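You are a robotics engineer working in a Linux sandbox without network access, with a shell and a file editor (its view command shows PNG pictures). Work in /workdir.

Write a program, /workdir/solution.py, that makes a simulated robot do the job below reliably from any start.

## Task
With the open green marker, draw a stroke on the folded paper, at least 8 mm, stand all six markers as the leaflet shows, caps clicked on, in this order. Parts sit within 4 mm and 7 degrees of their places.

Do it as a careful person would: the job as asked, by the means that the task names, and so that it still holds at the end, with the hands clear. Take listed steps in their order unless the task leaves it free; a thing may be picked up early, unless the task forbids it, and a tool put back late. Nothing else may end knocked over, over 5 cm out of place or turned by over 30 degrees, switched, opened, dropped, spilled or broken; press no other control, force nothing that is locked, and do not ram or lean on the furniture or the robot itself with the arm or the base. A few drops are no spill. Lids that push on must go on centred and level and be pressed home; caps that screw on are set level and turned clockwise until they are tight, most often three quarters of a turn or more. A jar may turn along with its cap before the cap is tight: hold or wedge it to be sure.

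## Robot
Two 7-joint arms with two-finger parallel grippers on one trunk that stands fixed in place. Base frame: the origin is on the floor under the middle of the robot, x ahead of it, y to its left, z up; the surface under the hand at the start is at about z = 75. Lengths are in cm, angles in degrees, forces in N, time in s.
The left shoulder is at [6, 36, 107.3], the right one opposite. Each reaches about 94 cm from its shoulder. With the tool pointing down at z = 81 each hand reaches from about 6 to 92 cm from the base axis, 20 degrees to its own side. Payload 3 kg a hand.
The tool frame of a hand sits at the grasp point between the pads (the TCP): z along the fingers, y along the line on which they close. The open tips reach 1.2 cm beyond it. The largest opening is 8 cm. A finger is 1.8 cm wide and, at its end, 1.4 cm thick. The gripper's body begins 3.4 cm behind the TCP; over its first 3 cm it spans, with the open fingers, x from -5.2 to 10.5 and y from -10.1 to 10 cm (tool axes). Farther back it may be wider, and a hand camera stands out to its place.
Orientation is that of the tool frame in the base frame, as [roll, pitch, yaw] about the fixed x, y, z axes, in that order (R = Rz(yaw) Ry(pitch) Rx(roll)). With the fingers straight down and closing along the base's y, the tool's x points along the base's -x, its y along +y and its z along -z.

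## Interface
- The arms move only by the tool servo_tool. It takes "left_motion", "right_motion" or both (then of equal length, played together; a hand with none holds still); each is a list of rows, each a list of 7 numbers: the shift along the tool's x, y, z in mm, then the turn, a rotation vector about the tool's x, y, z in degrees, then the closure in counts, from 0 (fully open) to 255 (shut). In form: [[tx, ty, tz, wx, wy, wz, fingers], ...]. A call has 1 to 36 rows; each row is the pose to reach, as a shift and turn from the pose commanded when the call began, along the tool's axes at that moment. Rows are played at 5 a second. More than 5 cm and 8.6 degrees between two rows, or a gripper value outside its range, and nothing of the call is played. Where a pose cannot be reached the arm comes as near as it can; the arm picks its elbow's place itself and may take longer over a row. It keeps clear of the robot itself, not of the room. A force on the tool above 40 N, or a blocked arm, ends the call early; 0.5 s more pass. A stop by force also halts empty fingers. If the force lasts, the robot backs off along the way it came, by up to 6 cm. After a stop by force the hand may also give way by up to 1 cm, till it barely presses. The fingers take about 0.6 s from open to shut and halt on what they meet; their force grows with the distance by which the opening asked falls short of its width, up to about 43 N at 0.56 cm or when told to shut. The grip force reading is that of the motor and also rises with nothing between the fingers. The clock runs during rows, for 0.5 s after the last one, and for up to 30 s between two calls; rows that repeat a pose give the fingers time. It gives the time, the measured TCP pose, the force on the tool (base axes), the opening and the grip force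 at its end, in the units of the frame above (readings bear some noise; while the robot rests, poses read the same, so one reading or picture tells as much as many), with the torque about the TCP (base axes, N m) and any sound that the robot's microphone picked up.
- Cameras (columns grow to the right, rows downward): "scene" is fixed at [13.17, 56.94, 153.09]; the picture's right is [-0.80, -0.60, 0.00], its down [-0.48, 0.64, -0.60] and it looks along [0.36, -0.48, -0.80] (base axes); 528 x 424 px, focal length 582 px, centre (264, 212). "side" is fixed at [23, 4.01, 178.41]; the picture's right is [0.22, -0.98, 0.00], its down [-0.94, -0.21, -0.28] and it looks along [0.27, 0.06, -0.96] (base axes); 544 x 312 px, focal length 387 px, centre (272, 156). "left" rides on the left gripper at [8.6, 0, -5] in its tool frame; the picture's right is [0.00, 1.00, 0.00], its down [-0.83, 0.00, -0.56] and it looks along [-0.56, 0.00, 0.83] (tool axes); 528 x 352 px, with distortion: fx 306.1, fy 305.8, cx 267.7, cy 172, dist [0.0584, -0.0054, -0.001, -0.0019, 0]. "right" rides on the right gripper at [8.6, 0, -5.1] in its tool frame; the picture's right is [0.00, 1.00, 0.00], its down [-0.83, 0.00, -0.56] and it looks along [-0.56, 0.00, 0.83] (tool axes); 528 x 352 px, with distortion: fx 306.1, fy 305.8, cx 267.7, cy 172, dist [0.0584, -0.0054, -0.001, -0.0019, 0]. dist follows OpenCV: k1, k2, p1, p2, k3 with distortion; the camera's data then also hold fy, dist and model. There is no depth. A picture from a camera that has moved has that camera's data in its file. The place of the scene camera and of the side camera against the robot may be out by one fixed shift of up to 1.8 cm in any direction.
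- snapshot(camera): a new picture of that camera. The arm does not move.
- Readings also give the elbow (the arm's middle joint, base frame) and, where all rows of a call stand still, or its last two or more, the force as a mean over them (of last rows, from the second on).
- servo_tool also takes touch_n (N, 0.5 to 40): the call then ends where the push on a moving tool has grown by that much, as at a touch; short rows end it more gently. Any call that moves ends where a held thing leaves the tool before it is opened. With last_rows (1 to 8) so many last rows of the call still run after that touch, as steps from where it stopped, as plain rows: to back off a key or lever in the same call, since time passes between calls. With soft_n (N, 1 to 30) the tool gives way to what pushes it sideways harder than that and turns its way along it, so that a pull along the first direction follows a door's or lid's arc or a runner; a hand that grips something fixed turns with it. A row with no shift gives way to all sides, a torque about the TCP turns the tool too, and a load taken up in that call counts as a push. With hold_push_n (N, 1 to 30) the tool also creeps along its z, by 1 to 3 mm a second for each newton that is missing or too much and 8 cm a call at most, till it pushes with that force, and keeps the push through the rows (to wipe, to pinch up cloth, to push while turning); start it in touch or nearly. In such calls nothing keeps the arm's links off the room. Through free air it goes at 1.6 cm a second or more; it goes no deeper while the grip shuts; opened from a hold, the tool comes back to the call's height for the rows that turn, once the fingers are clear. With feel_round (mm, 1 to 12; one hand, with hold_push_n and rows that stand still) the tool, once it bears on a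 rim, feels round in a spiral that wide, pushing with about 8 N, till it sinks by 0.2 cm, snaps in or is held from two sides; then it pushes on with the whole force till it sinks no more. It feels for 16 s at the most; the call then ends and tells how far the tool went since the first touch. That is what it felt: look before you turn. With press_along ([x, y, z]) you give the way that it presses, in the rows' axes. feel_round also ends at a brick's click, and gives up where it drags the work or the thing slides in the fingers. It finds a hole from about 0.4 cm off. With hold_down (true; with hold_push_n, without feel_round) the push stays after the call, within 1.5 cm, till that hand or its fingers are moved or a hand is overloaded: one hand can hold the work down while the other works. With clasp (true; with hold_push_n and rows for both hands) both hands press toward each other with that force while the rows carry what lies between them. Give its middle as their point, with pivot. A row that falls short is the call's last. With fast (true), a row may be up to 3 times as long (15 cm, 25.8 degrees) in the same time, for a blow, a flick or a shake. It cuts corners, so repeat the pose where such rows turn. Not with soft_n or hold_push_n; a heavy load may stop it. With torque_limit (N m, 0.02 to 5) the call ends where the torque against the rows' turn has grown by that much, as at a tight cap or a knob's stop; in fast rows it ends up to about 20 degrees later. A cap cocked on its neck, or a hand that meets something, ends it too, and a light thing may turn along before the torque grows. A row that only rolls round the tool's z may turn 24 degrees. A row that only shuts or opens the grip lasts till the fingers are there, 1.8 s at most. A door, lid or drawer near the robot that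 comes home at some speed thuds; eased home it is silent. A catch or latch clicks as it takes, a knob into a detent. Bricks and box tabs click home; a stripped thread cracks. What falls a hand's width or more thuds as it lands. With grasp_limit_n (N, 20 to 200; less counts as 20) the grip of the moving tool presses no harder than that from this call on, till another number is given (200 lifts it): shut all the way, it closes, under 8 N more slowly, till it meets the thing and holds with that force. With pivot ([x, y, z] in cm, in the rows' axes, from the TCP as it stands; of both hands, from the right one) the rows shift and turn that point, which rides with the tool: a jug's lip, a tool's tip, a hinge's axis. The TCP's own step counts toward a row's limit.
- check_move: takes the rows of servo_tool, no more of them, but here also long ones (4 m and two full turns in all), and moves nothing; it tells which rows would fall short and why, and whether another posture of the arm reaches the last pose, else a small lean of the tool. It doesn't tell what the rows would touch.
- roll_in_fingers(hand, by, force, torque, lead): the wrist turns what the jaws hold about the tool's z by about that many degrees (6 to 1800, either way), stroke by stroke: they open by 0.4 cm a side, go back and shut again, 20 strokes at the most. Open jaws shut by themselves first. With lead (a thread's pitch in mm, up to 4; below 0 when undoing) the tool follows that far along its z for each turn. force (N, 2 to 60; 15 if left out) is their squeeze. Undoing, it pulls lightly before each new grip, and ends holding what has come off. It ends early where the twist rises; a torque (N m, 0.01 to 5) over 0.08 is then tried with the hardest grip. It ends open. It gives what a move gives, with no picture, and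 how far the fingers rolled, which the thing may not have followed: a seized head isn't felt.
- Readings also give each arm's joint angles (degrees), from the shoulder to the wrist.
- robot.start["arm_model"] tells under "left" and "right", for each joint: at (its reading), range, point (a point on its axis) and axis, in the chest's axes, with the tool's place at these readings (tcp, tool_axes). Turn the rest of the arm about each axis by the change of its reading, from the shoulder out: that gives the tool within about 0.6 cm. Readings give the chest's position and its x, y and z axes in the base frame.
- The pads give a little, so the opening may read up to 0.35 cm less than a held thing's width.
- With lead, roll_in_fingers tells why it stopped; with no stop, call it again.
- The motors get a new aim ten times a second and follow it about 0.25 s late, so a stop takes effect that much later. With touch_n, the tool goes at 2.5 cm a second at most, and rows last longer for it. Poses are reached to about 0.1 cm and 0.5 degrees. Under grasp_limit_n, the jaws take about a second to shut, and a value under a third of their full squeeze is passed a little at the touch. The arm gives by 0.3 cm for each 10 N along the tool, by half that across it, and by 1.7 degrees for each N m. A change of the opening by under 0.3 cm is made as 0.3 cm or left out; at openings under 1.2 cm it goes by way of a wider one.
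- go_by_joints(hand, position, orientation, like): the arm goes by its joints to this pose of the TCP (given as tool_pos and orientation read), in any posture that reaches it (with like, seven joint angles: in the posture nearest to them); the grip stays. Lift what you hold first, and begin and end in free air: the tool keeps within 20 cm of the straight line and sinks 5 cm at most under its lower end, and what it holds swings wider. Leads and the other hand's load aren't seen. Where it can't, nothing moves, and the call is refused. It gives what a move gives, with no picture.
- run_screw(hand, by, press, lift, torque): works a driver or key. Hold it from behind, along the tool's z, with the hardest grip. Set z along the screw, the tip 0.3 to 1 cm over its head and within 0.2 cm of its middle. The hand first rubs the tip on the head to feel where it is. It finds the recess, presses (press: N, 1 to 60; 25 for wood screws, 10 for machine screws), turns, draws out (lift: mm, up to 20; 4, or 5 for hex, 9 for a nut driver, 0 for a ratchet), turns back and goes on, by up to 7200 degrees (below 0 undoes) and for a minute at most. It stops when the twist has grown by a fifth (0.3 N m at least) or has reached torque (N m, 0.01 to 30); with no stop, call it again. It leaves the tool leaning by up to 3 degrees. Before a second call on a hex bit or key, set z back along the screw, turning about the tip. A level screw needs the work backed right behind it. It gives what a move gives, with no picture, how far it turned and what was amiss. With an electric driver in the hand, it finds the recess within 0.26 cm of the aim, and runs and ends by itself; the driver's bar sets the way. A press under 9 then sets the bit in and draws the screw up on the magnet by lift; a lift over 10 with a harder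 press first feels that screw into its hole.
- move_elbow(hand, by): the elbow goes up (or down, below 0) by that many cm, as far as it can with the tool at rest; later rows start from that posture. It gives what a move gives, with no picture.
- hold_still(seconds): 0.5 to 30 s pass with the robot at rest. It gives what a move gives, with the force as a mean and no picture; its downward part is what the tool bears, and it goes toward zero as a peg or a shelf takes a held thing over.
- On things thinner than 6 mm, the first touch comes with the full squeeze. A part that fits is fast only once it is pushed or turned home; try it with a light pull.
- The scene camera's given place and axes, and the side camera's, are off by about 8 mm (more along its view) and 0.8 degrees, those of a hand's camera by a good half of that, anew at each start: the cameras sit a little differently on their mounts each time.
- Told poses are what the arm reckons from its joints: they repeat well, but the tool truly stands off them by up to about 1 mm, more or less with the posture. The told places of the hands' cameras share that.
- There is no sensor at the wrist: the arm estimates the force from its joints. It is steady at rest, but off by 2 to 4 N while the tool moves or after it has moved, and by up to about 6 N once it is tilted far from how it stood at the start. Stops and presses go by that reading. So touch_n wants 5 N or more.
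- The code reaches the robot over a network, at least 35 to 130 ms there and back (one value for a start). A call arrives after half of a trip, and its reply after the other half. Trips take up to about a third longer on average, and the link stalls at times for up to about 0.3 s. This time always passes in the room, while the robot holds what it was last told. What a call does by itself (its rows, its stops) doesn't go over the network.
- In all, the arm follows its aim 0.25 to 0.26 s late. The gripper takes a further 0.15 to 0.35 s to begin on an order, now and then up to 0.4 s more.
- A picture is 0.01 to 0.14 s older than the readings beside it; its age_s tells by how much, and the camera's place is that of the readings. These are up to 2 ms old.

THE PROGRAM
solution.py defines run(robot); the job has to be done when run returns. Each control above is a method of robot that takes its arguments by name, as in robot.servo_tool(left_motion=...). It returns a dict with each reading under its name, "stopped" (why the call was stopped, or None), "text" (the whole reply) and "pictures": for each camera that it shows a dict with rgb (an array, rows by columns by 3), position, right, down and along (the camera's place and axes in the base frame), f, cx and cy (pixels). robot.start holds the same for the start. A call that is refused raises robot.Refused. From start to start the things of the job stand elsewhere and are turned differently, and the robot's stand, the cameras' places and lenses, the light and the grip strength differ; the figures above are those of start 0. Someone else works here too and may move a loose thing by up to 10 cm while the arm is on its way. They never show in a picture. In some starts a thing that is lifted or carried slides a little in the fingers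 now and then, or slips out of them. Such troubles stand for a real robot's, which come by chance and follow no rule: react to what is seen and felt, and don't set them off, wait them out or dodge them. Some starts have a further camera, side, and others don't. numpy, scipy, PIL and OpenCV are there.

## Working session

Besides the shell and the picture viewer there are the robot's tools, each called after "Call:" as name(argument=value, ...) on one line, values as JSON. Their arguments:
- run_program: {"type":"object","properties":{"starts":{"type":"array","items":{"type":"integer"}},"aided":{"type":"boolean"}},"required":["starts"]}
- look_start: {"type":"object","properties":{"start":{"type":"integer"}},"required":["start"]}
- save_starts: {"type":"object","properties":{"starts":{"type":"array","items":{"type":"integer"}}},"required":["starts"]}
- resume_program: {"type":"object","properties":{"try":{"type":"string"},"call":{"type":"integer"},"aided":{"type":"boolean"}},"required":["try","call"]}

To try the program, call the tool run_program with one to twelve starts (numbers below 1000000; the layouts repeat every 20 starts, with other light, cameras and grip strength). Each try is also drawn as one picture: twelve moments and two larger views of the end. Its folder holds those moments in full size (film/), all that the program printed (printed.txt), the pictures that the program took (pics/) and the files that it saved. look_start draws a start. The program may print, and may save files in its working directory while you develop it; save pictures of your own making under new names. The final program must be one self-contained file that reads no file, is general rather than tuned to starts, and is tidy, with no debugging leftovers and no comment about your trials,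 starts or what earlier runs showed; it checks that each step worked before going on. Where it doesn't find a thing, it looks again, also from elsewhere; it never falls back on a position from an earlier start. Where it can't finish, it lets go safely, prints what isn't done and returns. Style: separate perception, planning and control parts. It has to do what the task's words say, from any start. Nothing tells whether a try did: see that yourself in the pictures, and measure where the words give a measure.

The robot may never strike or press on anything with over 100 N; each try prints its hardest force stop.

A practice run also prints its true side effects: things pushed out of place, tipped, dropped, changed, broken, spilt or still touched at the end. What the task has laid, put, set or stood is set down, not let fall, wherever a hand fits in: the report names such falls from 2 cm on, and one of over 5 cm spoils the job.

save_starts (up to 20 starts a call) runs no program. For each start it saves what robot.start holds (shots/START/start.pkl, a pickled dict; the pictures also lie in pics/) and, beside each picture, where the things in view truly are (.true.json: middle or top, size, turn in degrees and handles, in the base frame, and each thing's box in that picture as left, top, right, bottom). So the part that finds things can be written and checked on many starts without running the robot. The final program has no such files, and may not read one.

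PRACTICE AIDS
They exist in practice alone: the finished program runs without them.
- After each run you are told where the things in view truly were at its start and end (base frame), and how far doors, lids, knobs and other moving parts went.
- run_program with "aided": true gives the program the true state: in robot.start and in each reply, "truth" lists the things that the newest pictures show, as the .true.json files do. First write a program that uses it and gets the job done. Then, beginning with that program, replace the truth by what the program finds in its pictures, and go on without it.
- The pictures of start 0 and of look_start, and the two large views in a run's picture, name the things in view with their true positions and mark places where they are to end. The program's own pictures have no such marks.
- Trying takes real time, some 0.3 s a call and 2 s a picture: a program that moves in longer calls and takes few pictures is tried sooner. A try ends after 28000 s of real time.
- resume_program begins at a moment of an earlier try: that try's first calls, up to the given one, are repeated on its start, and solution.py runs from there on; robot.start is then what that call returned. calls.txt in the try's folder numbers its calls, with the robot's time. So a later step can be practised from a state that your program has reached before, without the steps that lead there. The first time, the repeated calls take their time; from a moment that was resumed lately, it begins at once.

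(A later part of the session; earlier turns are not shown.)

Call:
run_program(starts=[58,62,63,70,72,75,76,79], aided=true)

```text
start 58: the program ran to its end; ended at 1306 s after 771 calls; force stops 0; side effects: none; picture: runs/019_start58/film.png
truly, at the start (base frame, cm): open green marker middle [42.4, 17.0, 77.5], turned -90.0 degrees; folded paper middle [42.0, -3.9, 76.0], its own corners [[35.7, -0.3, 75.9], [35.7, -7.4, 76.1], [48.1, -7.7, 76.1], [48.1, 0.0, 75.9]], 40% lying open; open black marker middle [42.4, 22.5, 77.5], turned -90.0 degrees; open blue marker middle [42.4, -36.0, 77.5], turned -90.0 degrees; open red marker middle [42.4, -30.5, 77.5], turned -90.0 degrees; open orange marker middle [42.4, 28.0, 77.5], turned -90.0 degrees; capped purple marker middle [42.7, -25.0, 77.5], turned -90.0 degrees; loose black cap middle [51.5, -18.9, 76.7], turned -72.0 degrees; loose blue cap middle [60.1, 24.3, 76.7], turned 45.0 degrees; loose red cap middle [58.0, 15.6, 76.7], turned 35.0 degrees; loose green cap middle [55.1, -31.6, 76.7], turned 68.0 degrees; loose orange cap middle [51.8, -37.2, 76.7], turned -63.0 degrees; marker stand leaflet middle [81.9, 9.5, 88.3], turned -107.0 degrees; marker stand middle [58.0, -4.0, 78.0], turned -90.0 degrees; trying board middle [49.0, -4.0, 76.3], turned -90.0 degrees; marker cap middle [98.3, -41.9, 86.9], turned 130.0 degrees
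truly, at the end (base frame, cm): open green marker middle [58.5, -6.2, 84.0], turned -90.0 degrees; folded paper middle [41.9, -3.9, 76.0], its own corners [[35.6, -0.3, 75.9], [35.7, -7.5, 76.1], [48.1, -7.7, 76.1], [48.0, 0.0, 75.9]], 38% lying open; open black marker middle [58.5, 7.3, 84.0], turned -113.0 degrees; open blue marker middle [58.7, 2.8, 84.0], turned -90.0 degrees; open red marker middle [58.7, -1.7, 84.0], turned -90.0 degrees; open orange marker middle [58.5, -10.7, 84.0], turned -90.0 degrees; capped purple marker middle [58.5, -15.2, 84.3], turned -28.0 degrees; loose black cap middle [58.5, 7.3, 89.9], turned 157.0 degrees; loose blue cap middle [58.7, 2.8, 89.9], turned -167.0 degrees; loose red cap middle [58.7, -1.7, 89.9], turned -165.0 degrees; loose green cap middle [58.5, -6.2, 89.9], turned 163.0 degrees; loose orange cap middle [58.5, -10.7, 89.9], turned -165.0 degrees
Setback: fault
Setback: the black marker is no longer where it was
Setback: fault
The stroke is drawn and all six markers stand capped.

start 62: the program ran to its end; ended at 1499 s after 906 calls; force stops 0; side effects: none; picture: runs/019_start62/film.png
truly, at the start (base frame, cm): open green marker middle [42.4, 17.0, 77.5], turned -90.0 degrees; folded paper middle [42.0, -3.9, 76.0], its own corners [[35.7, -0.3, 75.9], [35.7, -7.4, 76.1], [48.1, -7.7, 76.1], [48.1, 0.0, 75.9]], 40% lying open; open black marker middle [42.4, 22.5, 77.5], turned -90.0 degrees; open blue marker middle [42.4, -36.0, 77.5], turned -90.0 degrees; open red marker middle [42.4, -30.5, 77.5], turned -90.0 degrees; open orange marker middle [42.4, 28.0, 77.5], turned -90.0 degrees; capped purple marker middle [42.8, -25.0, 77.5], turned -90.0 degrees; loose black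 cap middle [51.3, -20.1, 76.7], turned -2.0 degrees; loose blue cap middle [61.1, 24.4, 76.7], turned -20.0 degrees; loose red cap middle [54.8, 16.1, 76.7], turned -14.0 degrees; loose green cap middle [59.6, -31.9, 76.7], turned 13.0 degrees; loose orange cap middle [47.8, -39.6, 76.7], turned -84.0 degrees; marker stand leaflet middle [78.6, 4.0, 88.3], turned -84.0 degrees; marker stand middle [58.0, -4.0, 78.0], turned -90.0 degrees; trying board middle [49.0, -4.0, 76.3], turned -90.0 degrees; small whiteboard middle [68.5, 50.0, 75.4], turned -87.0 degrees
truly, at the end (base frame, cm): open green marker middle [58.6, -6.2, 84.0], turned -98.0 degrees; folded paper middle [42.0, -3.9, 76.0], its own corners [[35.7, -0.3, 75.9], [35.8, -7.4, 76.1], [48.2, -7.7, 76.1], [48.1, 0.0, 75.9]], 40% lying open; open black marker middle [58.6, 7.2, 84.0], turned -90.0 degrees; open blue marker middle [58.6, 2.7, 84.0], turned -90.0 degrees; open red marker middle [58.7, -1.7, 84.0], turned -90.0 degrees; open orange marker middle [58.6, -10.7, 84.0], turned -89.0 degrees; capped purple marker middle [58.6, -15.2, 84.3], turned -89.0 degrees; loose black cap middle [58.6, 7.2, 89.9], turned -135.0 degrees; loose blue cap middle [58.6, 2.7, 89.9], turned -166.0 degrees; loose red cap middle [58.7, -1.7, 89.9], turned 165.0 degrees; loose green cap middle [58.6, -6.2, 89.9], turned 167.0 degrees; loose orange cap middle [58.6, -10.7, 89.9], turned -40.0 degrees
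truly, parts that move: top desk drawer slides from 0 (shut) to 340 (open) mm: 0 at the start, 0 to 0 on the way, 0 at the end
Setback: there is no room to draw with the marker held like this
Setback: the red marker is no longer where it was
Setback: fault
Setback: fault
The stroke is drawn and all six markers stand capped.

start 63: the program ran to its end; ended at 3117 s after 1780 calls; force stops 1, the hardest at 135 N; side effects: tm orange cap on the floor; picture: runs/019_start63/film.png
truly, at the start (base frame, cm): open green marker middle [47.4, 7.0, 77.5], turned -90.0 degrees; folded paper middle [47.0, -13.9, 76.0], its own corners [[40.7, -10.3, 75.9], [40.7, -17.4, 76.1], [53.1, -17.7, 76.1], [53.1, -10.0, 75.9]], 40% lying open; open black marker middle [47.4, 12.5, 77.5], turned -90.0 degrees; open blue marker middle [47.4, -46.0, 77.5], turned -90.0 degrees; open red marker middle [47.4, -40.5, 77.5], turned -90.0 degrees; open orange marker middle [47.4, 18.0, 77.5], turned -90.0 degrees; capped purple marker middle [47.8, -35.0, 77.5], turned -90.0 degrees; loose black cap middle [58.8, -34.3, 76.7], turned 14.0 degrees; loose blue cap middle [60.0, 12.8, 76.7], turned 33.0 degrees; loose red cap middle [65.9, 7.5, 76.7], turned 87.0 degrees; loose green cap middle [58.6, -43.6, 76.7], turned 20.0 degrees; loose orange cap middle [60.9, -48.5, 76.7], turned 62.0 degrees; trying board middle [54.0, -14.0, 76.3], turned -90.0 degrees; marker stand middle [63.0, -14.0, 78.0], turned -90.0 degrees; marker stand leaflet middle [86.4, 0.1, 88.3], turned -78.0 degrees
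truly, at the end (base frame, cm): open green marker middle [62.7, -15.6, 84.0], turned -100.0 degrees; folded paper middle [47.0, -13.9, 76.0], its own corners [[40.7, -10.3, 75.9], [40.7, -17.4, 76.1], [53.1, -17.7, 76.1], [53.1, -10.1, 75.9]], 39% lying open; open black marker middle [63.3, -2.1, 84.0], turned -92.0 degrees; open blue marker middle [63.1, -6.5, 84.0], turned -92.0 degrees; open red marker middle [62.9, -11.1, 84.0], turned -92.0 degrees; open orange marker middle [62.4, -20.1, 84.0], turned -84.0 degrees; capped purple marker middle [62.2, -24.5, 84.3], turned -93.0 degrees; loose black cap middle [63.3, -2.1, 89.9], turned 164.0 degrees; loose blue cap middle [63.1, -6.5, 89.9], turned 14.0 degrees; loose red cap middle [62.9, -11.1, 89.9], turned -162.0 degrees; loose green cap middle [34.1, -26.3, 75.8], turned 90.0 degrees; loose orange cap middle [38.0, -71.2, 0.8], turned -12.0 degrees
truly, parts that move: left cabinet drawer slides from 0 (shut) to 330 (open) mm: 0 at the start, 0 to 0 on the way, 0 at the end; plus key slides from 0 (shut) to 2 (open) mm: -0 at the start, -0 to -0 on the way, -0 at the end; minus key slides from 0 (shut) to 2 (open) mm: -0 at the start, -0 to -0 on the way, -0 at the end
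Setback: there is no room to draw with the marker held like this
Setback: the purple marker did not go into its place
Setback: fault
Setback: there is no way to the stand
Setback: the right hand met something on its way
Setback: the right hand met something on its way
Setback: the orange cap was not found
Setback: the orange cap was not found
Setback: the arm was stopped on its way
Setback: the orange cap was not found
Setback: fault
Setback: the right hand met something on its way
Setback: the right hand met something on its way
Setback: the right hand met something on its way
Setback: the left hand met something on its way
Setback: the left hand met something on its way
Setback: the left hand met something on its way
Setback: the left hand met something on its way
Setback: there is no way to the green cap
Setback: there is no way to the green cap
Setback: there is no way to the green cap
Setback: there is no way to the green cap
Setback: the orange cap was not found
Setback: the orange cap was not found
Setback: the orange cap was not found
Setback: the orange cap was not found
Not done: the green cap, the orange cap

start 70: the program ran to its end; ended at 1771 s after 1027 calls; force stops 0; side effects: none; picture: runs/019_start70/film.png
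truly, at the start (base frame, cm): open green marker middle [37.4, 22.0, 77.5], turned -90.0 degrees; folded paper middle [37.0, 1.1, 76.0], its own corners [[30.7, 4.7, 75.9], [30.7, -2.4, 76.1], [43.1, -2.7, 76.1], [43.1, 5.0, 75.9]], 40% lying open; open black marker middle [37.4, 27.5, 77.5], turned -90.0 degrees; open blue marker middle [37.4, -31.0, 77.5], turned -90.0 degrees; open red marker middle [37.4, -25.5, 77.5], turned -90.0 degrees; open orange marker middle [37.4, 33.0, 77.5], turned -90.0 degrees; capped purple marker middle [37.7, -20.0, 77.5], turned -90.0 degrees; loose black cap middle [48.6, -15.8, 76.7], turned 69.0 degrees; loose blue cap middle [54.1, 28.9, 76.7], turned -1.0 degrees; loose red cap middle [52.3, 21.8, 76.7], turned 23.0 degrees; loose green cap middle [47.2, -25.4, 76.7], turned 26.0 degrees; loose orange cap middle [42.5, -35.3, 76.7], turned -11.0 degrees; marker stand leaflet middle [74.8, 9.1, 88.3], turned -88.0 degrees; marker stand middle [53.0, 1.0, 78.0], turned -90.0 degrees; trying board middle [44.0, 1.0, 76.3], turned -90.0 degrees; small whiteboard middle [63.5, 55.0, 75.4], turned -87.0 degrees
truly, at the end (base frame, cm): open green marker middle [53.6, -1.3, 84.0], turned -90.0 degrees; folded paper middle [37.0, 1.1, 76.0], its own corners [[30.7, 4.7, 75.9], [30.8, -2.4, 76.1], [43.1, -2.7, 76.1], [43.1, 5.0, 75.9]], 40% lying open; open black marker middle [53.6, 12.2, 84.0], turned -91.0 degrees; open blue marker middle [53.6, 7.7, 84.0], turned -91.0 degrees; open red marker middle [53.6, 3.2, 84.0], turned -91.0 degrees; open orange marker middle [53.5, -5.8, 84.0], turned 26.0 degrees; capped purple marker middle [53.6, -10.3, 84.3], turned -90.0 degrees; loose black cap middle [53.6, 12.2, 89.9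], turned 163.0 degrees; loose blue cap middle [53.6, 7.7, 89.9], turned 178.0 degrees; loose red cap middle [53.6, 3.2, 89.9], turned 155.0 degrees; loose green cap middle [53.6, -1.3, 89.9], turned 161.0 degrees; loose orange cap middle [53.5, -5.8, 89.9], turned -168.0 degrees; small whiteboard middle [63.5, 55.0, 75.4], turned -87.0 degrees
truly, parts that move: left cabinet drawer slides from 0 (shut) to 330 (open) mm: 0 at the start, 0 to 0 on the way, 0 at the end
Setback: there is no room to draw with the marker held like this
Setback: the green marker is no longer where it was
Setback: fault
Setback: the orange marker slipped out of the fingers
Setback: fault
The stroke is drawn and all six markers stand capped.

start 72: the program ran to its end; ended at 1476 s after 883 calls; force stops 0; side effects: none; picture: runs/019_start72/film.png
truly, at the start (base frame, cm): open green marker middle [47.4, 22.0, 77.5], turned -90.0 degrees; folded paper middle [47.0, 1.1, 76.0], its own corners [[40.7, 4.7, 75.9], [40.7, -2.4, 76.1], [53.1, -2.7, 76.1], [53.1, 5.0, 75.9]], 40% lying open; open black marker middle [47.4, 27.5, 77.5], turned -90.0 degrees; open blue marker middle [47.4, -31.0, 77.5], turned -90.0 degrees; open red marker middle [47.4, -25.5, 77.5], turned -90.0 degrees; open orange marker middle [47.4, 33.0, 77.5], turned -90.0 degrees; capped purple marker middle [47.7, -20.0, 77.5], turned -90.0 degrees; loose black cap middle [62.9, -15.3, 76.7], turned 23.0 degrees; loose blue cap middle [60.9, 34.0, 76.7], turned -23.0 degrees; loose red cap middle [65.4, 28.3, 76.7], turned -5.0 degrees; loose green cap middle [65.3, -28.9, 76.7], turned -42.0 degrees; loose orange cap middle [61.2, -33.7, 76.7], turned -49.0 degrees; marker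 stand middle [63.0, 1.0, 78.0], turned -90.0 degrees; marker stand leaflet middle [83.0, 11.1, 88.3], turned -92.0 degrees; trying board middle [54.0, 1.0, 76.3], turned -90.0 degrees
truly, at the end (base frame, cm): open green marker middle [63.6, -1.3, 84.0], turned -90.0 degrees; folded paper middle [46.8, 1.1, 76.0], its own corners [[40.6, 5.0, 75.9], [40.4, -2.1, 76.1], [52.7, -2.9, 76.1], [53.0, 4.7, 75.9]], 38% lying open; open black marker middle [63.6, 12.3, 84.0], turned -84.0 degrees; open blue marker middle [63.6, 7.8, 84.0], turned -90.0 degrees; open red marker middle [63.7, 3.2, 84.0], turned -90.0 degrees; open orange marker middle [63.6, -5.8, 84.0], turned -90.0 degrees; capped purple marker middle [63.7, -10.3, 84.3], turned -90.0 degrees; loose black cap middle [63.6, 12.3, 89.9], turned 146.0 degrees; loose blue cap middle [63.6, 7.8, 89.9], turned -164.0 degrees; loose red cap middle [63.7, 3.2, 89.9], turned 132.0 degrees; loose green cap middle [63.6, -1.3, 89.9], turned 75.0 degrees; loose orange cap middle [63.6, -5.8, 89.9], turned 164.0 degrees
truly, parts that move: top desk drawer slides from 0 (shut) to 340 (open) mm: 0 at the start, 0 to 0 on the way, 0 at the end
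Setback: the paper is no longer where it was
Setback: fault
Setback: fault
Setback: the red cap is no longer where it was
The stroke is drawn and all six markers stand capped.

start 75: the program ran to its end; ended at 1759 s after 1123 calls; force stops 1, the hardest at 43 N; side effects: none; picture: runs/019_start75/film.png
truly, at the start (base frame, cm): open green marker middle [37.4, 17.0, 77.5], turned -90.0 degrees; folded paper middle [37.0, -3.9, 76.0], its own corners [[30.7, -0.3, 75.9], [30.7, -7.4, 76.1], [43.1, -7.7, 76.1], [43.1, 0.0, 75.9]], 40% lying open; open black marker middle [37.4, 22.5, 77.5], turned -90.0 degrees; open blue marker middle [37.4, -36.0, 77.5], turned -90.0 degrees; open red marker middle [37.4, -30.5, 77.5], turned -90.0 degrees; open orange marker middle [37.4, 28.0, 77.5], turned -90.0 degrees; capped purple marker middle [37.7, -25.0, 77.5], turned -90.0 degrees; loose black cap middle [49.2, -23.8, 76.7], turned 35.0 degrees; loose blue cap middle [51.3, 20.5, 76.7], turned -45.0 degrees; loose red cap middle [54.4, 16.6, 76.7], turned 54.0 degrees; loose green cap middle [52.9, -28.3, 76.7], turned 21.0 degrees; loose orange cap middle [54.4, -37.0, 76.7], turned -42.0 degrees; marker stand leaflet middle [77.0, 5.9, 88.3], turned -81.0 degrees; marker stand middle [53.0, -4.0, 78.0], turned -90.0 degrees; trying board middle [44.0, -4.0, 76.3], turned -90.0 degrees; small whiteboard middle [63.5, 50.0, 75.4], turned -87.0 degrees
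truly, at the end (base frame, cm): open green marker middle [53.6, -6.2, 84.0], turned -89.0 degrees; folded paper middle [37.0, -3.9, 76.0], its own corners [[30.6, -0.3, 75.9], [30.7, -7.4, 76.1], [43.1, -7.7, 76.1], [43.0, 0.0, 75.9]], 39% lying open; open black marker middle [53.6, 7.2, 84.0], turned -90.0 degrees; open blue marker middle [53.7, 2.7, 84.0], turned -90.0 degrees; open red marker middle [53.6, -1.8, 84.0], turned -90.0 degrees; open orange marker middle [53.6, -10.8, 84.0], turned -80.0 degrees; capped purple marker middle [53.6, -15.3, 84.3], turned -96.0 degrees; loose black cap middle [53.6, 7.2, 89.9], turned 50.0 degrees; loose blue cap middle [53.7, 2.7, 89.9], turned -165.0 degrees; loose red cap middle [53.6, -1.8, 89.9], turned -175.0 degrees; loose green cap middle [69.2, -12.0, 75.8], turned -170.0 degrees; loose orange cap middle [53.6, -10.8, 89.9], turned -8.0 degrees; small whiteboard middle [63.5, 50.0, 75.4], turned -87.0 degrees
Setback: the paper is no longer where it was
Setback: there is no way to the orange marker
Setback: fault
Setback: there is no room to grip the green cap
Setback: the green cap was not found
Setback: there is no room to grip the green cap
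Setback: fault
Setback: the right hand met something on its way
Setback: the green cap was not found
Setback: the green cap was not found
Setback: there is no room to grip the green cap
Setback: the green cap was not found
Not done: the green cap

start 76: the program ran to its end; ended at 2978 s after 1528 calls; force stops 0; side effects: none; picture: runs/019_start76/film.png
truly, at the start (base frame, cm): open green marker middle [47.4, 12.0, 77.5], turned -90.0 degrees; folded paper middle [47.0, -8.9, 76.0], its own corners [[40.7, -5.3, 75.9], [40.7, -12.4, 76.1], [53.1, -12.7, 76.1], [53.1, -5.0, 75.9]], 40% lying open; open black marker middle [47.4, 17.5, 77.5], turned -90.0 degrees; open blue marker middle [47.4, -41.0, 77.5], turned -90.0 degrees; open red marker middle [47.4, -35.5, 77.5], turned -90.0 degrees; open orange marker middle [47.4, 23.0, 77.5], turned -90.0 degrees; capped purple marker middle [47.7, -30.0, 77.5], turned -90.0 degrees; loose black cap middle [54.4, -25.6, 76.7], turned -62.0 degrees; loose blue cap middle [64.4, 16.7, 76.7], turned 44.0 degrees; loose red cap middle [61.9, 11.0, 76.7], turned 28.0 degrees; loose green cap middle [60.7, -35.9, 76.7], turned -52.0 degrees; loose orange cap middle [63.3, -44.4, 76.7], turned 58.0 degrees; marker stand middle [63.0, -9.0, 78.0], turned -90.0 degrees; trying board middle [54.0, -9.0, 76.3], turned -90.0 degrees
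truly, at the end (base frame, cm): open green marker middle [63.8, -8.9, 84.0], turned -90.0 degrees; folded paper middle [46.9, -9.0, 76.0], its own corners [[40.6, -5.4, 75.9], [40.7, -12.5, 76.1], [53.1, -12.7, 76.1], [53.0, -5.0, 75.9]], 39% lying open; open black marker middle [63.7, 4.6, 84.0], turned -90.0 degrees; open blue marker middle [63.8, 0.1, 84.0], turned -90.0 degrees; open red marker middle [63.9, -4.4, 84.0], turned -90.0 degrees; open orange marker middle [63.8, -13.3, 84.0], turned -90.0 degrees; capped purple marker middle [63.8, -17.9, 84.3], turned -90.0 degrees; loose black cap middle [63.7, 4.6, 89.9], turned 167.0 degrees; loose blue cap middle [63.8, 0.1, 89.9], turned 107.0 degrees; loose red cap middle [63.9, -4.4, 89.9], turned 170.0 degrees; loose green cap middle [63.8, -8.9, 89.9], turned 162.0 degrees; loose orange cap middle [63.8, -13.3, 89.9], turned -172.0 degrees
truly, parts that move: top desk drawer slides from 0 (shut) to 340 (open) mm: 0 at the start, 0 to 0 on the way, 0 at the end; plus key slides from 0 (shut) to 2 (open) mm: -0 at the start, -0 to -0 on the way, -0 at the end; minus key slides from 0 (shut) to 2 (open) mm: -0 at the start, -0 to -0 on the way, -0 at the end
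Setback: the paper is no longer where it was
Setback: fault
Setback: fault
Setback: the right hand met something on its way
Setback: the green cap was not found
Setback: there is no way to the stand
Setback: the right hand met something on its way
Setback: the right hand met something on its way
Setback: the right hand met something on its way
Setback: the left hand met something on its way
Setback: the blue cap could not be gripped the right way round
Setback: the left hand met something on its way
Setback: the left hand met something on its way
Setback: the left hand met something on its way
Setback: the left hand met something on its way
Setback: the left hand met something on its way
Setback: the left hand met something on its way
The stroke is drawn and all six markers stand capped.

start 79: the program ran to its end; ended at 1583 s after 920 calls; force stops 0; side effects: none; picture: runs/019_start79/film.png
truly, at the start (base frame, cm): open green marker middle [52.4, 22.0, 77.5], turned -90.0 degrees; folded paper middle [52.0, 1.1, 76.0], its own corners [[45.7, 4.7, 75.9], [45.7, -2.4, 76.1], [58.1, -2.7, 76.1], [58.1, 5.0, 75.9]], 40% lying open; open black marker middle [52.4, 27.5, 77.5], turned -90.0 degrees; open blue marker middle [52.4, -31.0, 77.5], turned -90.0 degrees; open red marker middle [52.4, -25.5, 77.5], turned -90.0 degrees; open orange marker middle [52.4, 33.0, 77.5], turned -90.0 degrees; capped purple marker middle [52.8, -20.0, 77.5], turned -90.0 degrees; loose black cap middle [63.4, -22.0, 76.7], turned 38.0 degrees; loose blue cap middle [69.3, 32.3, 76.7], turned -71.0 degrees; loose red cap middle [70.2, 25.3, 76.7], turned -74.0 degrees; loose green cap middle [69.6, -29.3, 76.7], turned -3.0 degrees; loose orange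 cap middle [57.7, -35.1, 76.7], turned 4.0 degrees; trying board middle [59.0, 1.0, 76.3], turned -90.0 degrees; marker stand middle [68.0, 1.0, 78.0], turned -90.0 degrees; marker stand leaflet middle [89.2, 14.8, 88.3], turned -93.0 degrees
truly, at the end (base frame, cm): open green marker middle [68.6, -1.2, 84.0], turned -90.0 degrees; folded paper middle [52.0, 1.1, 76.0], its own corners [[45.7, 4.7, 75.9], [45.7, -2.4, 76.1], [58.1, -2.7, 76.1], [58.1, 5.0, 75.9]], 40% lying open; open black marker middle [68.5, 12.2, 84.0], turned -90.0 degrees; open blue marker middle [68.7, 7.8, 84.0], turned -45.0 degrees; open red marker middle [68.5, 3.3, 84.0], turned -90.0 degrees; open orange marker middle [68.5, -5.7, 84.0], turned -90.0 degrees; capped purple marker middle [68.6, -10.2, 84.3], turned -96.0 degrees; loose black cap middle [68.5, 12.2, 89.9], turned -168.0 degrees; loose blue cap middle [68.7, 7.8, 89.9], turned -164.0 degrees; loose red cap middle [68.5, 3.3, 89.9], turned 166.0 degrees; loose green cap middle [68.6, -1.2, 89.9], turned 165.0 degrees; loose orange cap middle [68.5, -5.7, 89.9], turned -165.0 degrees
truly, parts that move: left cabinet drawer slides from 0 (shut) to 330 (open) mm: 0 at the start, 0 to 0 on the way, 0 at the end
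Setback: the paper is no longer where it was
Setback: fault
Setback: the blue marker is no longer where it was
Setback: fault
The stroke is drawn and all six markers stand capped.
```

```bash
cd /workdir; ls; wc -l src/*.py dev/*.py; ls runs | tail -20
```

```text
dev
pics
runs
shots
solution.py
src
start0
tt.py
   260 src/10_common.py
   297 src/20_see.py
   286 src/22_parts.py
    80 src/24_flat.py
   238 src/30_plan.py
   287 src/32_grasp.py
   187 src/40_control.py
   315 src/45_observe.py
   308 src/50_job.py
    34 dev/base.py
    61 dev/collect.py
    27 dev/cols.py
    15 dev/crops.py
     4 dev/ed.py
    30 dev/faults.py
    17 dev/feas.py
    73 dev/hook.py
    30 dev/kin.py
    64 dev/lib.py
    14 dev/mont.py
    13 dev/ortho.py
    14 dev/rep.py
     9 dev/t0.py
     8 dev/t1.py
    17 dev/t10.py
    14 dev/t11.py
    13 dev/t12.py
    20 dev/t13.py
    13 dev/t14.py
    15 dev/t15.py
    17 dev/t16.py
    16 dev/t2.py
    21 dev/t3.py
    24 dev/t4.py
    14 dev/t5.py
    30 dev/t6.py
    33 dev/t7.py
    27 dev/t8.py
    19 dev/t9.py
  2964 total
015_start33
015_start37
016_start33
017_start24
018_start24
018_start33
018_start40
018_start42
018_start45
018_start47
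018_start51
018_start58
019_start58
019_start62
019_start63
019_start70
019_start72
019_start75
019_start76
019_start79
```

```bash
cd /workdir; cat src/40_control.py
```

```text
# ======================================================================================
# Control
# ======================================================================================

class Arms:
    """Moves the arms and keeps their latest readings."""
    ROW_TIME = 0.2
    MOST_ROWS = 36
    TOUCH = 9.0
    BUMP = 10.0
    FIRM_PUSH = 33.0

    def __init__(self, robot):
        self.robot = robot
        self.reading = robot.start
        self.closure = {hand: 0.0 for hand in HANDS}
        self.held = {hand: None for hand in HANDS}
        self.clicks = 0

    def pose(self, hand):
        rotation = Rotation.from_euler("xyz", self.reading[hand + "_orientation"], degrees=True)
        return pose_of(self.reading[hand + "_tool_pos"], rotation.as_matrix())

    def joints(self, hand):
        return np.array(self.reading[hand + "_joint angles"], float)

    def opening(self, hand):
        return self.reading[hand + "_gripper_width"]

    def is_empty(self, hand):
        """Whether the fingers have shut on nothing."""
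        return self.opening(hand) < 0.6

    def force(self, hand):
        return np.array(self.reading[hand + "_wrist_force"], float)

    def note(self, reply):
        """Takes in a reply and tells whether the call ran to its end."""
        self.reading = {**self.reading, **reply}
        self.clicks += bool(re.search("heard.*(snap|click)", reply["text"]))
        return reply["stopped"] is None

    def settle(self, seconds=0.5):
        self.note(self.robot.hold_still(seconds=seconds))

    def play(self, hand, steps, **limits):
        rows = [[float(v) for v in step] + [self.closure[hand]] for step in steps]
        return self.note(self.robot.servo_tool(**{hand + "_motion": rows}, **limits))

    def step(self, hand, change, speed, **limits):
        """Moves straight by a change of pose given in the tool frame, at a speed in cm/s."""
        twist = Rotation.from_matrix(change[:3, :3]).as_rotvec(degrees=True)
        count = max(1, norm(change[:3, 3]) / (speed * self.ROW_TIME), norm(twist) / 6)
        calls = int(np.ceil(count / (self.MOST_ROWS - 2)))
        rows = int(np.ceil(count / calls))
        shift = change[:3, 3] / calls
        for _ in range(calls):
            whole = np.concatenate([10 * shift, twist / calls])
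            if not self.play(hand, [whole * min(k, rows) / rows for k in range(1, rows + 3)], **limits):
                return False
            shift = turn(twist, norm(twist) / calls).T @ shift
        return True

    def move(self, hand, pose, speed=10.0, **limits):
        return self.step(hand, inverse(self.pose(hand)) @ pose, speed, **limits)

    def shift(self, hand, by, speed=10.0, **limits):
        return self.step(hand, pose_of(self.pose(hand)[:3, :3].T @ by), speed, **limits)

    def move_exactly(self, hand, pose, speed=6.0, **limits):
        for _ in range(4):
            if not self.move(hand, pose, speed, **limits):
                return False
            rest = inverse(self.pose(hand)) @ pose
            if norm(rest[:3, 3]) < 0.06 and np.degrees(Rotation.from_matrix(rest[:3, :3]).magnitude()) < 0.3:
                break
        return True

    def creep(self, hand, pose):
        """Goes to a pose close to other things, so slowly that it can stop softly at a touch."""
        if not self.move_exactly(hand, pose, 1.8, touch_n=self.BUMP):
            raise Setback("the %s hand met something on its way" % hand)

    def feel(self, hand, way, distance, speed):
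        """Goes along a direction until something is in the way, and returns how far short it stayed.

        The force is only an estimate, so a touch counts when it is felt twice at the same place.
        """
        goal, rest = self.pose(hand)[:3, 3] @ way + distance, distance
        for _ in range(6):
            free = self.shift(hand, rest * way, speed, touch_n=self.TOUCH)
            before, rest = rest, goal - self.pose(hand)[:3, 3] @ way
            if free or rest < 0.15 or before - rest < 0.15:
                break
        return rest

    def press(self, hand, way):
        """Pushes ever harder until there is a click, and eases off. True if it clicked."""
        clicks, start, asked = self.clicks, self.pose(hand)[:3, 3] @ way, 0.0
        while self.clicks == clicks and -self.force(hand) @ way < self.FIRM_PUSH and asked < 3.2:
            if not self.shift(hand, 0.22 * way, 0.6):
                return self.clicks > clicks
            asked += 0.22
        self.shift(hand, (self.pose(hand)[:3, 3] @ way - start - asked) * way, 2.0)
        return self.clicks > clicks

    def swing_to(self, hand, pose, joints):
        """Goes by the joints. False if the robot finds no way."""
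        with warnings.catch_warnings():
            warnings.simplefilter("ignore")
            angles = Rotation.from_matrix(pose[:3, :3]).as_euler("xyz", degrees=True)
        try:
            reply = self.robot.go_by_joints(hand=hand, position=pose[:3, 3].tolist(),
                                            orientation=angles.tolist(), like=joints.tolist())
        except self.robot.Refused:
            return False
        if not self.note(reply):
            raise Setback("the arm was stopped on its way")
        return True

    def set_opening(self, hand, opening):
        self.closure[hand] = float(np.clip(255 * (1 - opening / FULL_OPENING), 0, 255))
        self.play(hand, np.zeros((2, 6)))


class Mover:
    """Takes one hand at a time to a pose by a clear way, while the other waits aside."""

    def __init__(self, arms, planner):
        self.arms = arms
        self.planner = planner
        self.parked = set()

    def go(self, hand, pose, then=()):
        """Goes to a pose in a posture that also suits the following ones. False if there is no way."""
        if self.arms.held[OTHER[hand]] is None:
            self.park(OTHER[hand])
        return self.travel(hand, [pose, *then])

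    def park(self, hand):
        if hand not in self.parked and self.travel(hand, [pose_of([38, 44 * SIDE[hand], 108], tool_rotation(0))]):
            self.parked.add(hand)

    def step_aside(self, hand, spot):
        """Takes a hand to its own side of a spot, where it does not hide it, and keeps its load low."""
        pose = self.arms.pose(hand)
        if not self.go(hand, shifted(pose, [0, spot[1] + 27 * SIDE[hand] - pose[1, 3], 0])):
            self.park(hand)

    def travel(self, hand, poses):
        """Swings to over the first pose and comes down; where there is no way for that, from higher up."""
        arms, planner = self.arms, self.planner
        for lift in (0, 8):
            way = planner.approach(hand, poses, planner.shape(hand), planner.arm_solids(OTHER[hand]), lift)
            if way is None or planner.room(hand, way[1], planner.shape(hand))[0] < 0.4:
                break
            _, goal, rise = way
            self.parked.discard(hand)
            self.withdraw(hand)
            if lift:
                arms.shift(hand, lift * UP)
            stops = planner.route(hand, goal)
            if stops is not None and all(self.swing(hand, stop) for stop in stops):
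                if rise:
                    arms.creep(hand, poses[0])
                return True
        return False

    def swing(self, hand, posture, splits=3):
        """Goes to a posture by the joints; where the robot finds no way, in two halves."""
        if self.arms.swing_to(hand, self.planner.arms[hand].forward(posture)[0][0], posture):
            return True
        halfway = (self.arms.joints(hand) + posture) / 2
        return splits > 0 and self.swing(hand, halfway, splits - 1) and self.swing(hand, posture, splits - 1)

    def withdraw(self, hand):
        """Brings the hand into free air: straight up, if need be after drawing it back."""
        pose, shape = self.arms.pose(hand), self.planner.shape(hand)
        for back in (0, 3, 6, 10):
            clear = pose @ pose_of([0, 0, -back])
            rise = self.planner.headroom(clear, shape)
            if rise is not None:
                if back:
                    self.arms.move(hand, clear, 5.0)
                if rise:
                    self.arms.shift(hand, rise * UP, 6.0)
                return
```

```bash
cd /workdir; cat src/50_job.py
```

```text
# ======================================================================================
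# The job
# ======================================================================================

class Job:
    ORDER = ("green", "orange", "blue", "red", "black", "purple")
    TRIES = 4
    SHORTEST_STROKE = 1.1

    def __init__(self, robot):
        self.troubles = (Setback, robot.Refused)
        self.world = World()
        self.arms = Arms(robot)
        self.planner = Planner(robot.start, self.world, self.arms)
        self.handling = Handling(self.planner)
        self.mover = Mover(self.arms, self.planner)
        self.observer = Observer(robot, self.mover, self.world)
        self.observer.loose = {c + " marker": ("capped" if c == "purple" else "open", c) for c in COLOURS}
        self.observer.loose.update({c + " cap": ("cap", c) for c in COLOURS if c != "purple"})
        self.clicked = {"purple"}

    # ---- Taking and laying down ----

    def holder(self):
        return next((hand for hand in HANDS if self.arms.held[hand] is not None), None)

    def fetch(self, name):
        """Gets a part into a hand so that it can go to its place, and returns that hand."""
        for _ in range(5):
            hand = self.holder()
            if hand is None:
                part = self.observer.find(name)
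                choice = self.handling.direct(part) or self.handling.indirect(part)
                if choice is None:
                    self.make_room(part)
                    continue
                hand = choice[0]
                self.take(part, *choice)
            held = self.arms.held[hand]
            if held.name == name and is_deliverable(held) and self.handling.delivery(hand, held):
                return hand
            self.lay_down(hand)
        raise Setback("the %s could not be gripped the right way round" % name)

    def make_room(self, part):
        """Pushes a part that cannot be gripped away from what is round it."""
        arms, shove = self.arms, self.handling.shove(part)
        if shove is None:
            raise Setback("there is no room to grip the %s" % part.name)
        hand, start, way, rest = shove
        self.mover.withdraw(hand)
        arms.set_opening(hand, 0)
        if not self.mover.go(hand, shifted(start, 3 * UP), [start, shifted(start, way)]):
            raise Setback("there is no way to the %s" % part.name)
        arms.creep(hand, start)
        arms.feel(hand, unit(way), norm(way), 1.2)
        self.world.parts[part.name] = rest
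        arms.shift(hand, -0.5 * unit(way), 2.0)
        arms.shift(hand, 3 * UP, 3.0)
        self.clear_out(hand)

    def take(self, part, hand, grasp):
        arms, world = self.arms, self.world
        self.mover.withdraw(hand)
        arms.set_opening(hand, grasp.opening)
        if not self.mover.go(hand, shifted(grasp.pose, 4.2 * UP), [grasp.pose]):
            self.handling.failed.append(grasp.pose)
            raise Setback("there is no way to the %s" % part.name)
        seen, share = fit_part([self.observer.snap(hand)], part, near_to(part), world.solids([part.name]), 0.4)
        LOG("pre", part.name, seen.centre - part.centre, share)
        if share < 0.3 or norm(seen.centre - part.centre) > 0.4:
            raise Setback("the %s is no longer where it was" % part.name)
        self.handling.failed.append(grasp.pose)
        arms.creep(hand, grasp.pose)
        arms.set_opening(hand, 0)
        arms.settle()
        if abs(arms.opening(hand) + 0.15 - gripped_width(grasp.held)) > 0.45:
            arms.set_opening(hand, grasp.opening)
            raise Setback("the fingers missed the %s" % part.name)
        self.handling.failed.pop()
        arms.held[hand] = between_pads(part.moved(inverse(arms.pose(hand))))
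        del world.parts[part.name]
        LOG("gripped", arms.held[hand], arms.opening(hand))
        arms.shift(hand, 2.5 * UP, 3.0)
        self.observer.check_hold(hand)

    def let_go(self, hand, opening):
        self.arms.set_opening(hand, opening)
        self.arms.settle()
        self.arms.held[hand] = None

    def clear_out(self, hand):
        self.mover.withdraw(hand)
        if self.arms.held[hand] is None and self.arms.closure[hand] > 0:
            rise = self.planner.headroom(self.arms.pose(hand), hand_balls(FULL_OPENING))
            if rise:
                self.arms.shift(hand, rise * UP)
            self.arms.set_opening(hand, FULL_OPENING)

    def lay_down(self, hand):
        held, near = self.arms.held[hand], self.arms.pose(hand)[:3, 3]
        place = self.handling.better_place(hand, held, near) or next(self.handling.lay_downs(hand, held, near), None)
        if place is None or not self.mover.go(hand, shifted(place[0], 2.0 * UP), [place[0]]):
            raise Setback("there is no place to lay down the %s" % held.name)
        self.arms.feel(hand, -UP, self.arms.pose(hand)[2, 3] - place[0][2, 3], 1.0)
        self.let_go(hand, gripped_width(held) + 1.3)
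        self.world.parts[held.name] = self.observer.laid[held.name] = place[1]
        self.arms.shift(hand, 4 * UP, 4.0)
        self.clear_out(hand)

    # ---- The stroke ----

    def draw(self, colour):
        """Pulls the leaning marker over the paper, each time a little lower, until a stroke shows."""
        arms, observer = self.arms, self.observer
        hand = self.fetch(colour + " marker")
        self.mover.step_aside(hand, self.world.board[:3, 3])
        observer.find_paper(OTHER[hand])
        stroke = self.handling.stroke(hand, arms.held[hand])
        if stroke is None:
            self.lay_down(hand)
            raise Setback("there is no room to draw with the marker held like this")
        if not self.mover.go(hand, stroke.lookout(arms.held[hand]), [stroke.pose(arms.held[hand], 0.0)]):
            raise Setback("there is no way to the paper")
        picture, slid = observer.check_hold(hand)
        for depth in (0.08, 0.23, 0.38):
            if not is_paper(picture, self.world.paper, stroke.middle, observer.hiding()):
                raise Setback("the paper is no longer where it was")
            if slid:
                observer.measure_hold(hand)
                self.mover.park(OTHER[hand])
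            self.pull_pen(hand, stroke, depth)
            picture, slid = observer.check_hold(hand)
            if stroke_length(picture, stroke.middle, colour, observer.hiding()) > self.SHORTEST_STROKE:
                return
        raise Setback("the marker left no stroke")

    def pull_pen(self, hand, stroke, depth):
        arms, pen = self.arms, self.arms.held[hand]
        if self.planner.hand_gap(stroke.pose(pen, -depth), hand_balls(2 * RADIUS))[0] < 0:
            raise Setback("the marker has slid in the fingers")
        arms.creep(hand, stroke.pose(pen, PEN_LIFT))
        arms.creep(hand, stroke.pose(pen, 1.0))
        arms.feel(hand, -UP, 1 + depth, 0.8)
        LOG("pen", stroke.slope, pen.moved(arms.pose(hand)).top, arms.force(hand))
        arms.feel(hand, -stroke.way, STROKE_LENGTH, 1.0)
        arms.shift(hand, PEN_LIFT * UP, 3.0)
        arms.creep(hand, stroke.lookout(pen))

    # ---- Bringing a part into its place ----

    def bring(self, hand):
        """Holds the part in front of its place and measures both; looks for the stand if it is not there."""
        arms, observer = self.arms, self.observer
        pictures = self.present(hand)
        if not observer.see_place(arms.held[hand], pictures):
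            self.mover.step_aside(hand, self.world.stand.pose[:3, 3])
            observer.measure_stand(OTHER[hand])
            pictures = self.present(hand)
            observer.see_place(arms.held[hand], pictures)
        held = arms.held[hand]
        if held.kind == "cap" and hollowness(pictures[0], held.moved(pictures[0].tool)) < -0.7:
            arms.held[hand] = replace(held, axis=-held.axis)
            raise Setback("the %s is upside down" % held.name)

    def present(self, hand):
        delivery = self.handling.delivery(hand, self.arms.held[hand])
        if delivery is None or not self.mover.go(hand, delivery.before, [delivery.over, delivery.seated]):
            raise Setback("there is no way to the stand")
        return self.observer.measure_hold(hand)

    def set_in(self, hand, spare):
        """Lowers the part until it is `spare` over its seat; where it is held up, tries a little aside."""
        arms = self.arms
        for _ in range(3):
            self.bring(hand)
            goal, depth = seat_of(arms.held[hand], self.world)
            over = shifted(tool_placing(arms.held[hand], goal, arms.pose(hand)[:3, :3]), (depth + HOVER) * goal.axis)
            arms.shift(hand, max(0, over[2, 3] - arms.pose(hand)[2, 3]) * UP)
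            arms.move_exactly(hand, over, 5.0)
            if not self.observer.check_hold(hand)[1]:
                break
        for aside in ((0, 0, 0), (-0.17, 0, 0), (0.17, 0, 0), (0, 0.17, 0), (0, -0.17, 0)):
            if any(aside):
                arms.move_exactly(hand, shifted(over, aside), 2.0)
            short = arms.feel(hand, -goal.axis, depth + HOVER - spare, 1.0)
            LOG("in", aside, short, arms.held[hand].moved(arms.pose(hand)).foot - goal.foot, arms.force(hand))
            if short < 0.5 and not arms.is_empty(hand):
                return goal
            arms.move(hand, shifted(over, aside), 3.0)
            if self.observer.check_hold(hand)[1]:
                break
        raise Setback("the %s did not go into its place" % goal.name)

    def leave(self, hand, marker):
        """Lets go of a marker or of its cap, and sees whether it stands."""
        self.let_go(hand, RELEASE_OPENING)
        self.world.parts[marker.name] = marker
        self.arms.step(hand, pose_of([0, 0, -6]), 4.0)
        self.clear_out(hand)
        return self.observer.see_standing(marker, [self.observer.snap(hand)]) or self.observer.confirm_standing(marker)

    def dropped_in(self, name, marker):
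        """Whether a part that slipped from the fingers over its place has dropped into it."""
        spot, known = self.observer.lost.get(name), dict(self.world.parts)
        if spot is None or name in known or self.holder() or norm((spot - marker.centre)[:2]) > 4:
            return False
        self.world.parts[marker.name] = marker
        seen = self.observer.confirm_standing(marker)
        if not seen:
            self.world.parts = known
        return seen

    def stand_marker(self, colour):
        name, observer = colour + " marker", self.observer
        if not self.dropped_in(name, seat_of(Part(*observer.loose[name], np.zeros(3), UP), self.world)[0]):
            hand = self.fetch(name)
            if not self.leave(hand, self.set_in(hand, 0.0)):
                observer.lost[name] = self.world.parts.pop(name).foot
                raise Setback("the %s does not stand" % name)
        del observer.loose[name]

    def put_cap(self, colour):
        name, world = colour + " cap", self.world
        if name in self.observer.loose and not self.dropped_in(name, with_cap(world.parts[colour + " marker"])):
            hand = self.fetch(name)
            clicks = self.arms.clicks
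            goal = self.set_in(hand, 0.2)
            clicked = self.arms.clicks > clicks or self.arms.press(hand, -goal.axis)
            LOG("pressed", clicked, self.arms.held[hand].moved(self.arms.pose(hand)).foot - goal.foot, self.arms.force(hand))
            bare = world.parts[colour + " marker"]
            if not self.leave(hand, with_cap(bare)):
                world.parts[bare.name], self.observer.lost[name] = bare, bare.foot
                raise Setback("the %s is not on its marker" % name)
            if clicked:
                self.clicked.add(colour)
        self.observer.loose.pop(name, None)
        if colour not in self.clicked:
            self.press_home(world.parts[colour + " marker"])

    def press_home(self, marker):
        """Presses on a cap that has not clicked yet, from above with shut fingers."""
        arms, hand = self.arms, nearer_hand(marker.centre)
        arms.set_opening(hand, 0)
        poses = [pose_of(marker.top + (FINGER_REACH + 1.5) * UP, tool_rotation(self.world.stand.yaw + yaw)) for yaw in (0, 90, -90)]
        if not any(self.mover.go(hand, pose) and arms.move_exactly(hand, pose) for pose in poses):
            raise Setback("there is no way to the %s" % marker.name)
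        clicks = arms.clicks
        arms.feel(hand, -UP, 1.4, 1.0)
        if arms.clicks == clicks and not arms.press(hand, -UP):
            raise Setback("the cap of the %s did not click" % marker.name)
        self.clicked.add(marker.colour)
        self.clear_out(hand)

    # ---- The whole ----

    def attempt(self, step, *what):
        for _ in range(self.TRIES):
            try:
                self.recover()
                step(*what)
                return True
            except self.troubles as trouble:
                print("Setback:", trouble)
        return False

    def recover(self):
        """Notes what has slipped out of the fingers, and brings the hands into free air."""
        arms = self.arms
        if self.holder():
            arms.settle(1.0)
        for hand in HANDS:
            if arms.held[hand] is not None and arms.is_empty(hand):
                self.observer.lost[arms.held[hand].name] = np.array([*arms.pose(hand)[:2, 3], self.world.floor + RADIUS])
                arms.held[hand] = None
            self.clear_out(hand)

    def each(self, step, colours):
        """Takes a step for each colour, those that fail once more at the end. Returns those left."""
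        for _ in range(2):
            colours = [colour for colour in colours if not self.attempt(step, colour)]
        return colours

    def verify(self, colour):
        if not self.observer.confirm_standing(self.world.parts[colour + " marker"]):
            raise Setback("the %s marker is not seen standing capped" % colour)

    def work(self):
        """Does the job in its order and returns what is not done."""
        if not self.attempt(self.observer.survey) or self.each(self.draw, ["green"]):
            return ["the stroke", "the markers", "the caps"]
        lying = self.each(self.stand_marker, self.ORDER)
        bare = lying + self.each(self.put_cap, [colour for colour in self.ORDER if colour not in lying])
        lying += [colour for colour in COLOURS if colour not in bare and not self.attempt(self.verify, colour)]
        return ["the %s marker" % colour for colour in lying] + ["the %s cap" % colour for colour in bare]

    def rest(self):
        if self.holder():
            self.lay_down(self.holder())
        for hand in HANDS:
            self.mover.park(hand)


def run(robot):
    job = Job(robot)
    undone = job.work()
    job.attempt(job.rest)
    print("Not done: " + ", ".join(undone) if undone else "The stroke is drawn and all six markers stand capped.")
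```

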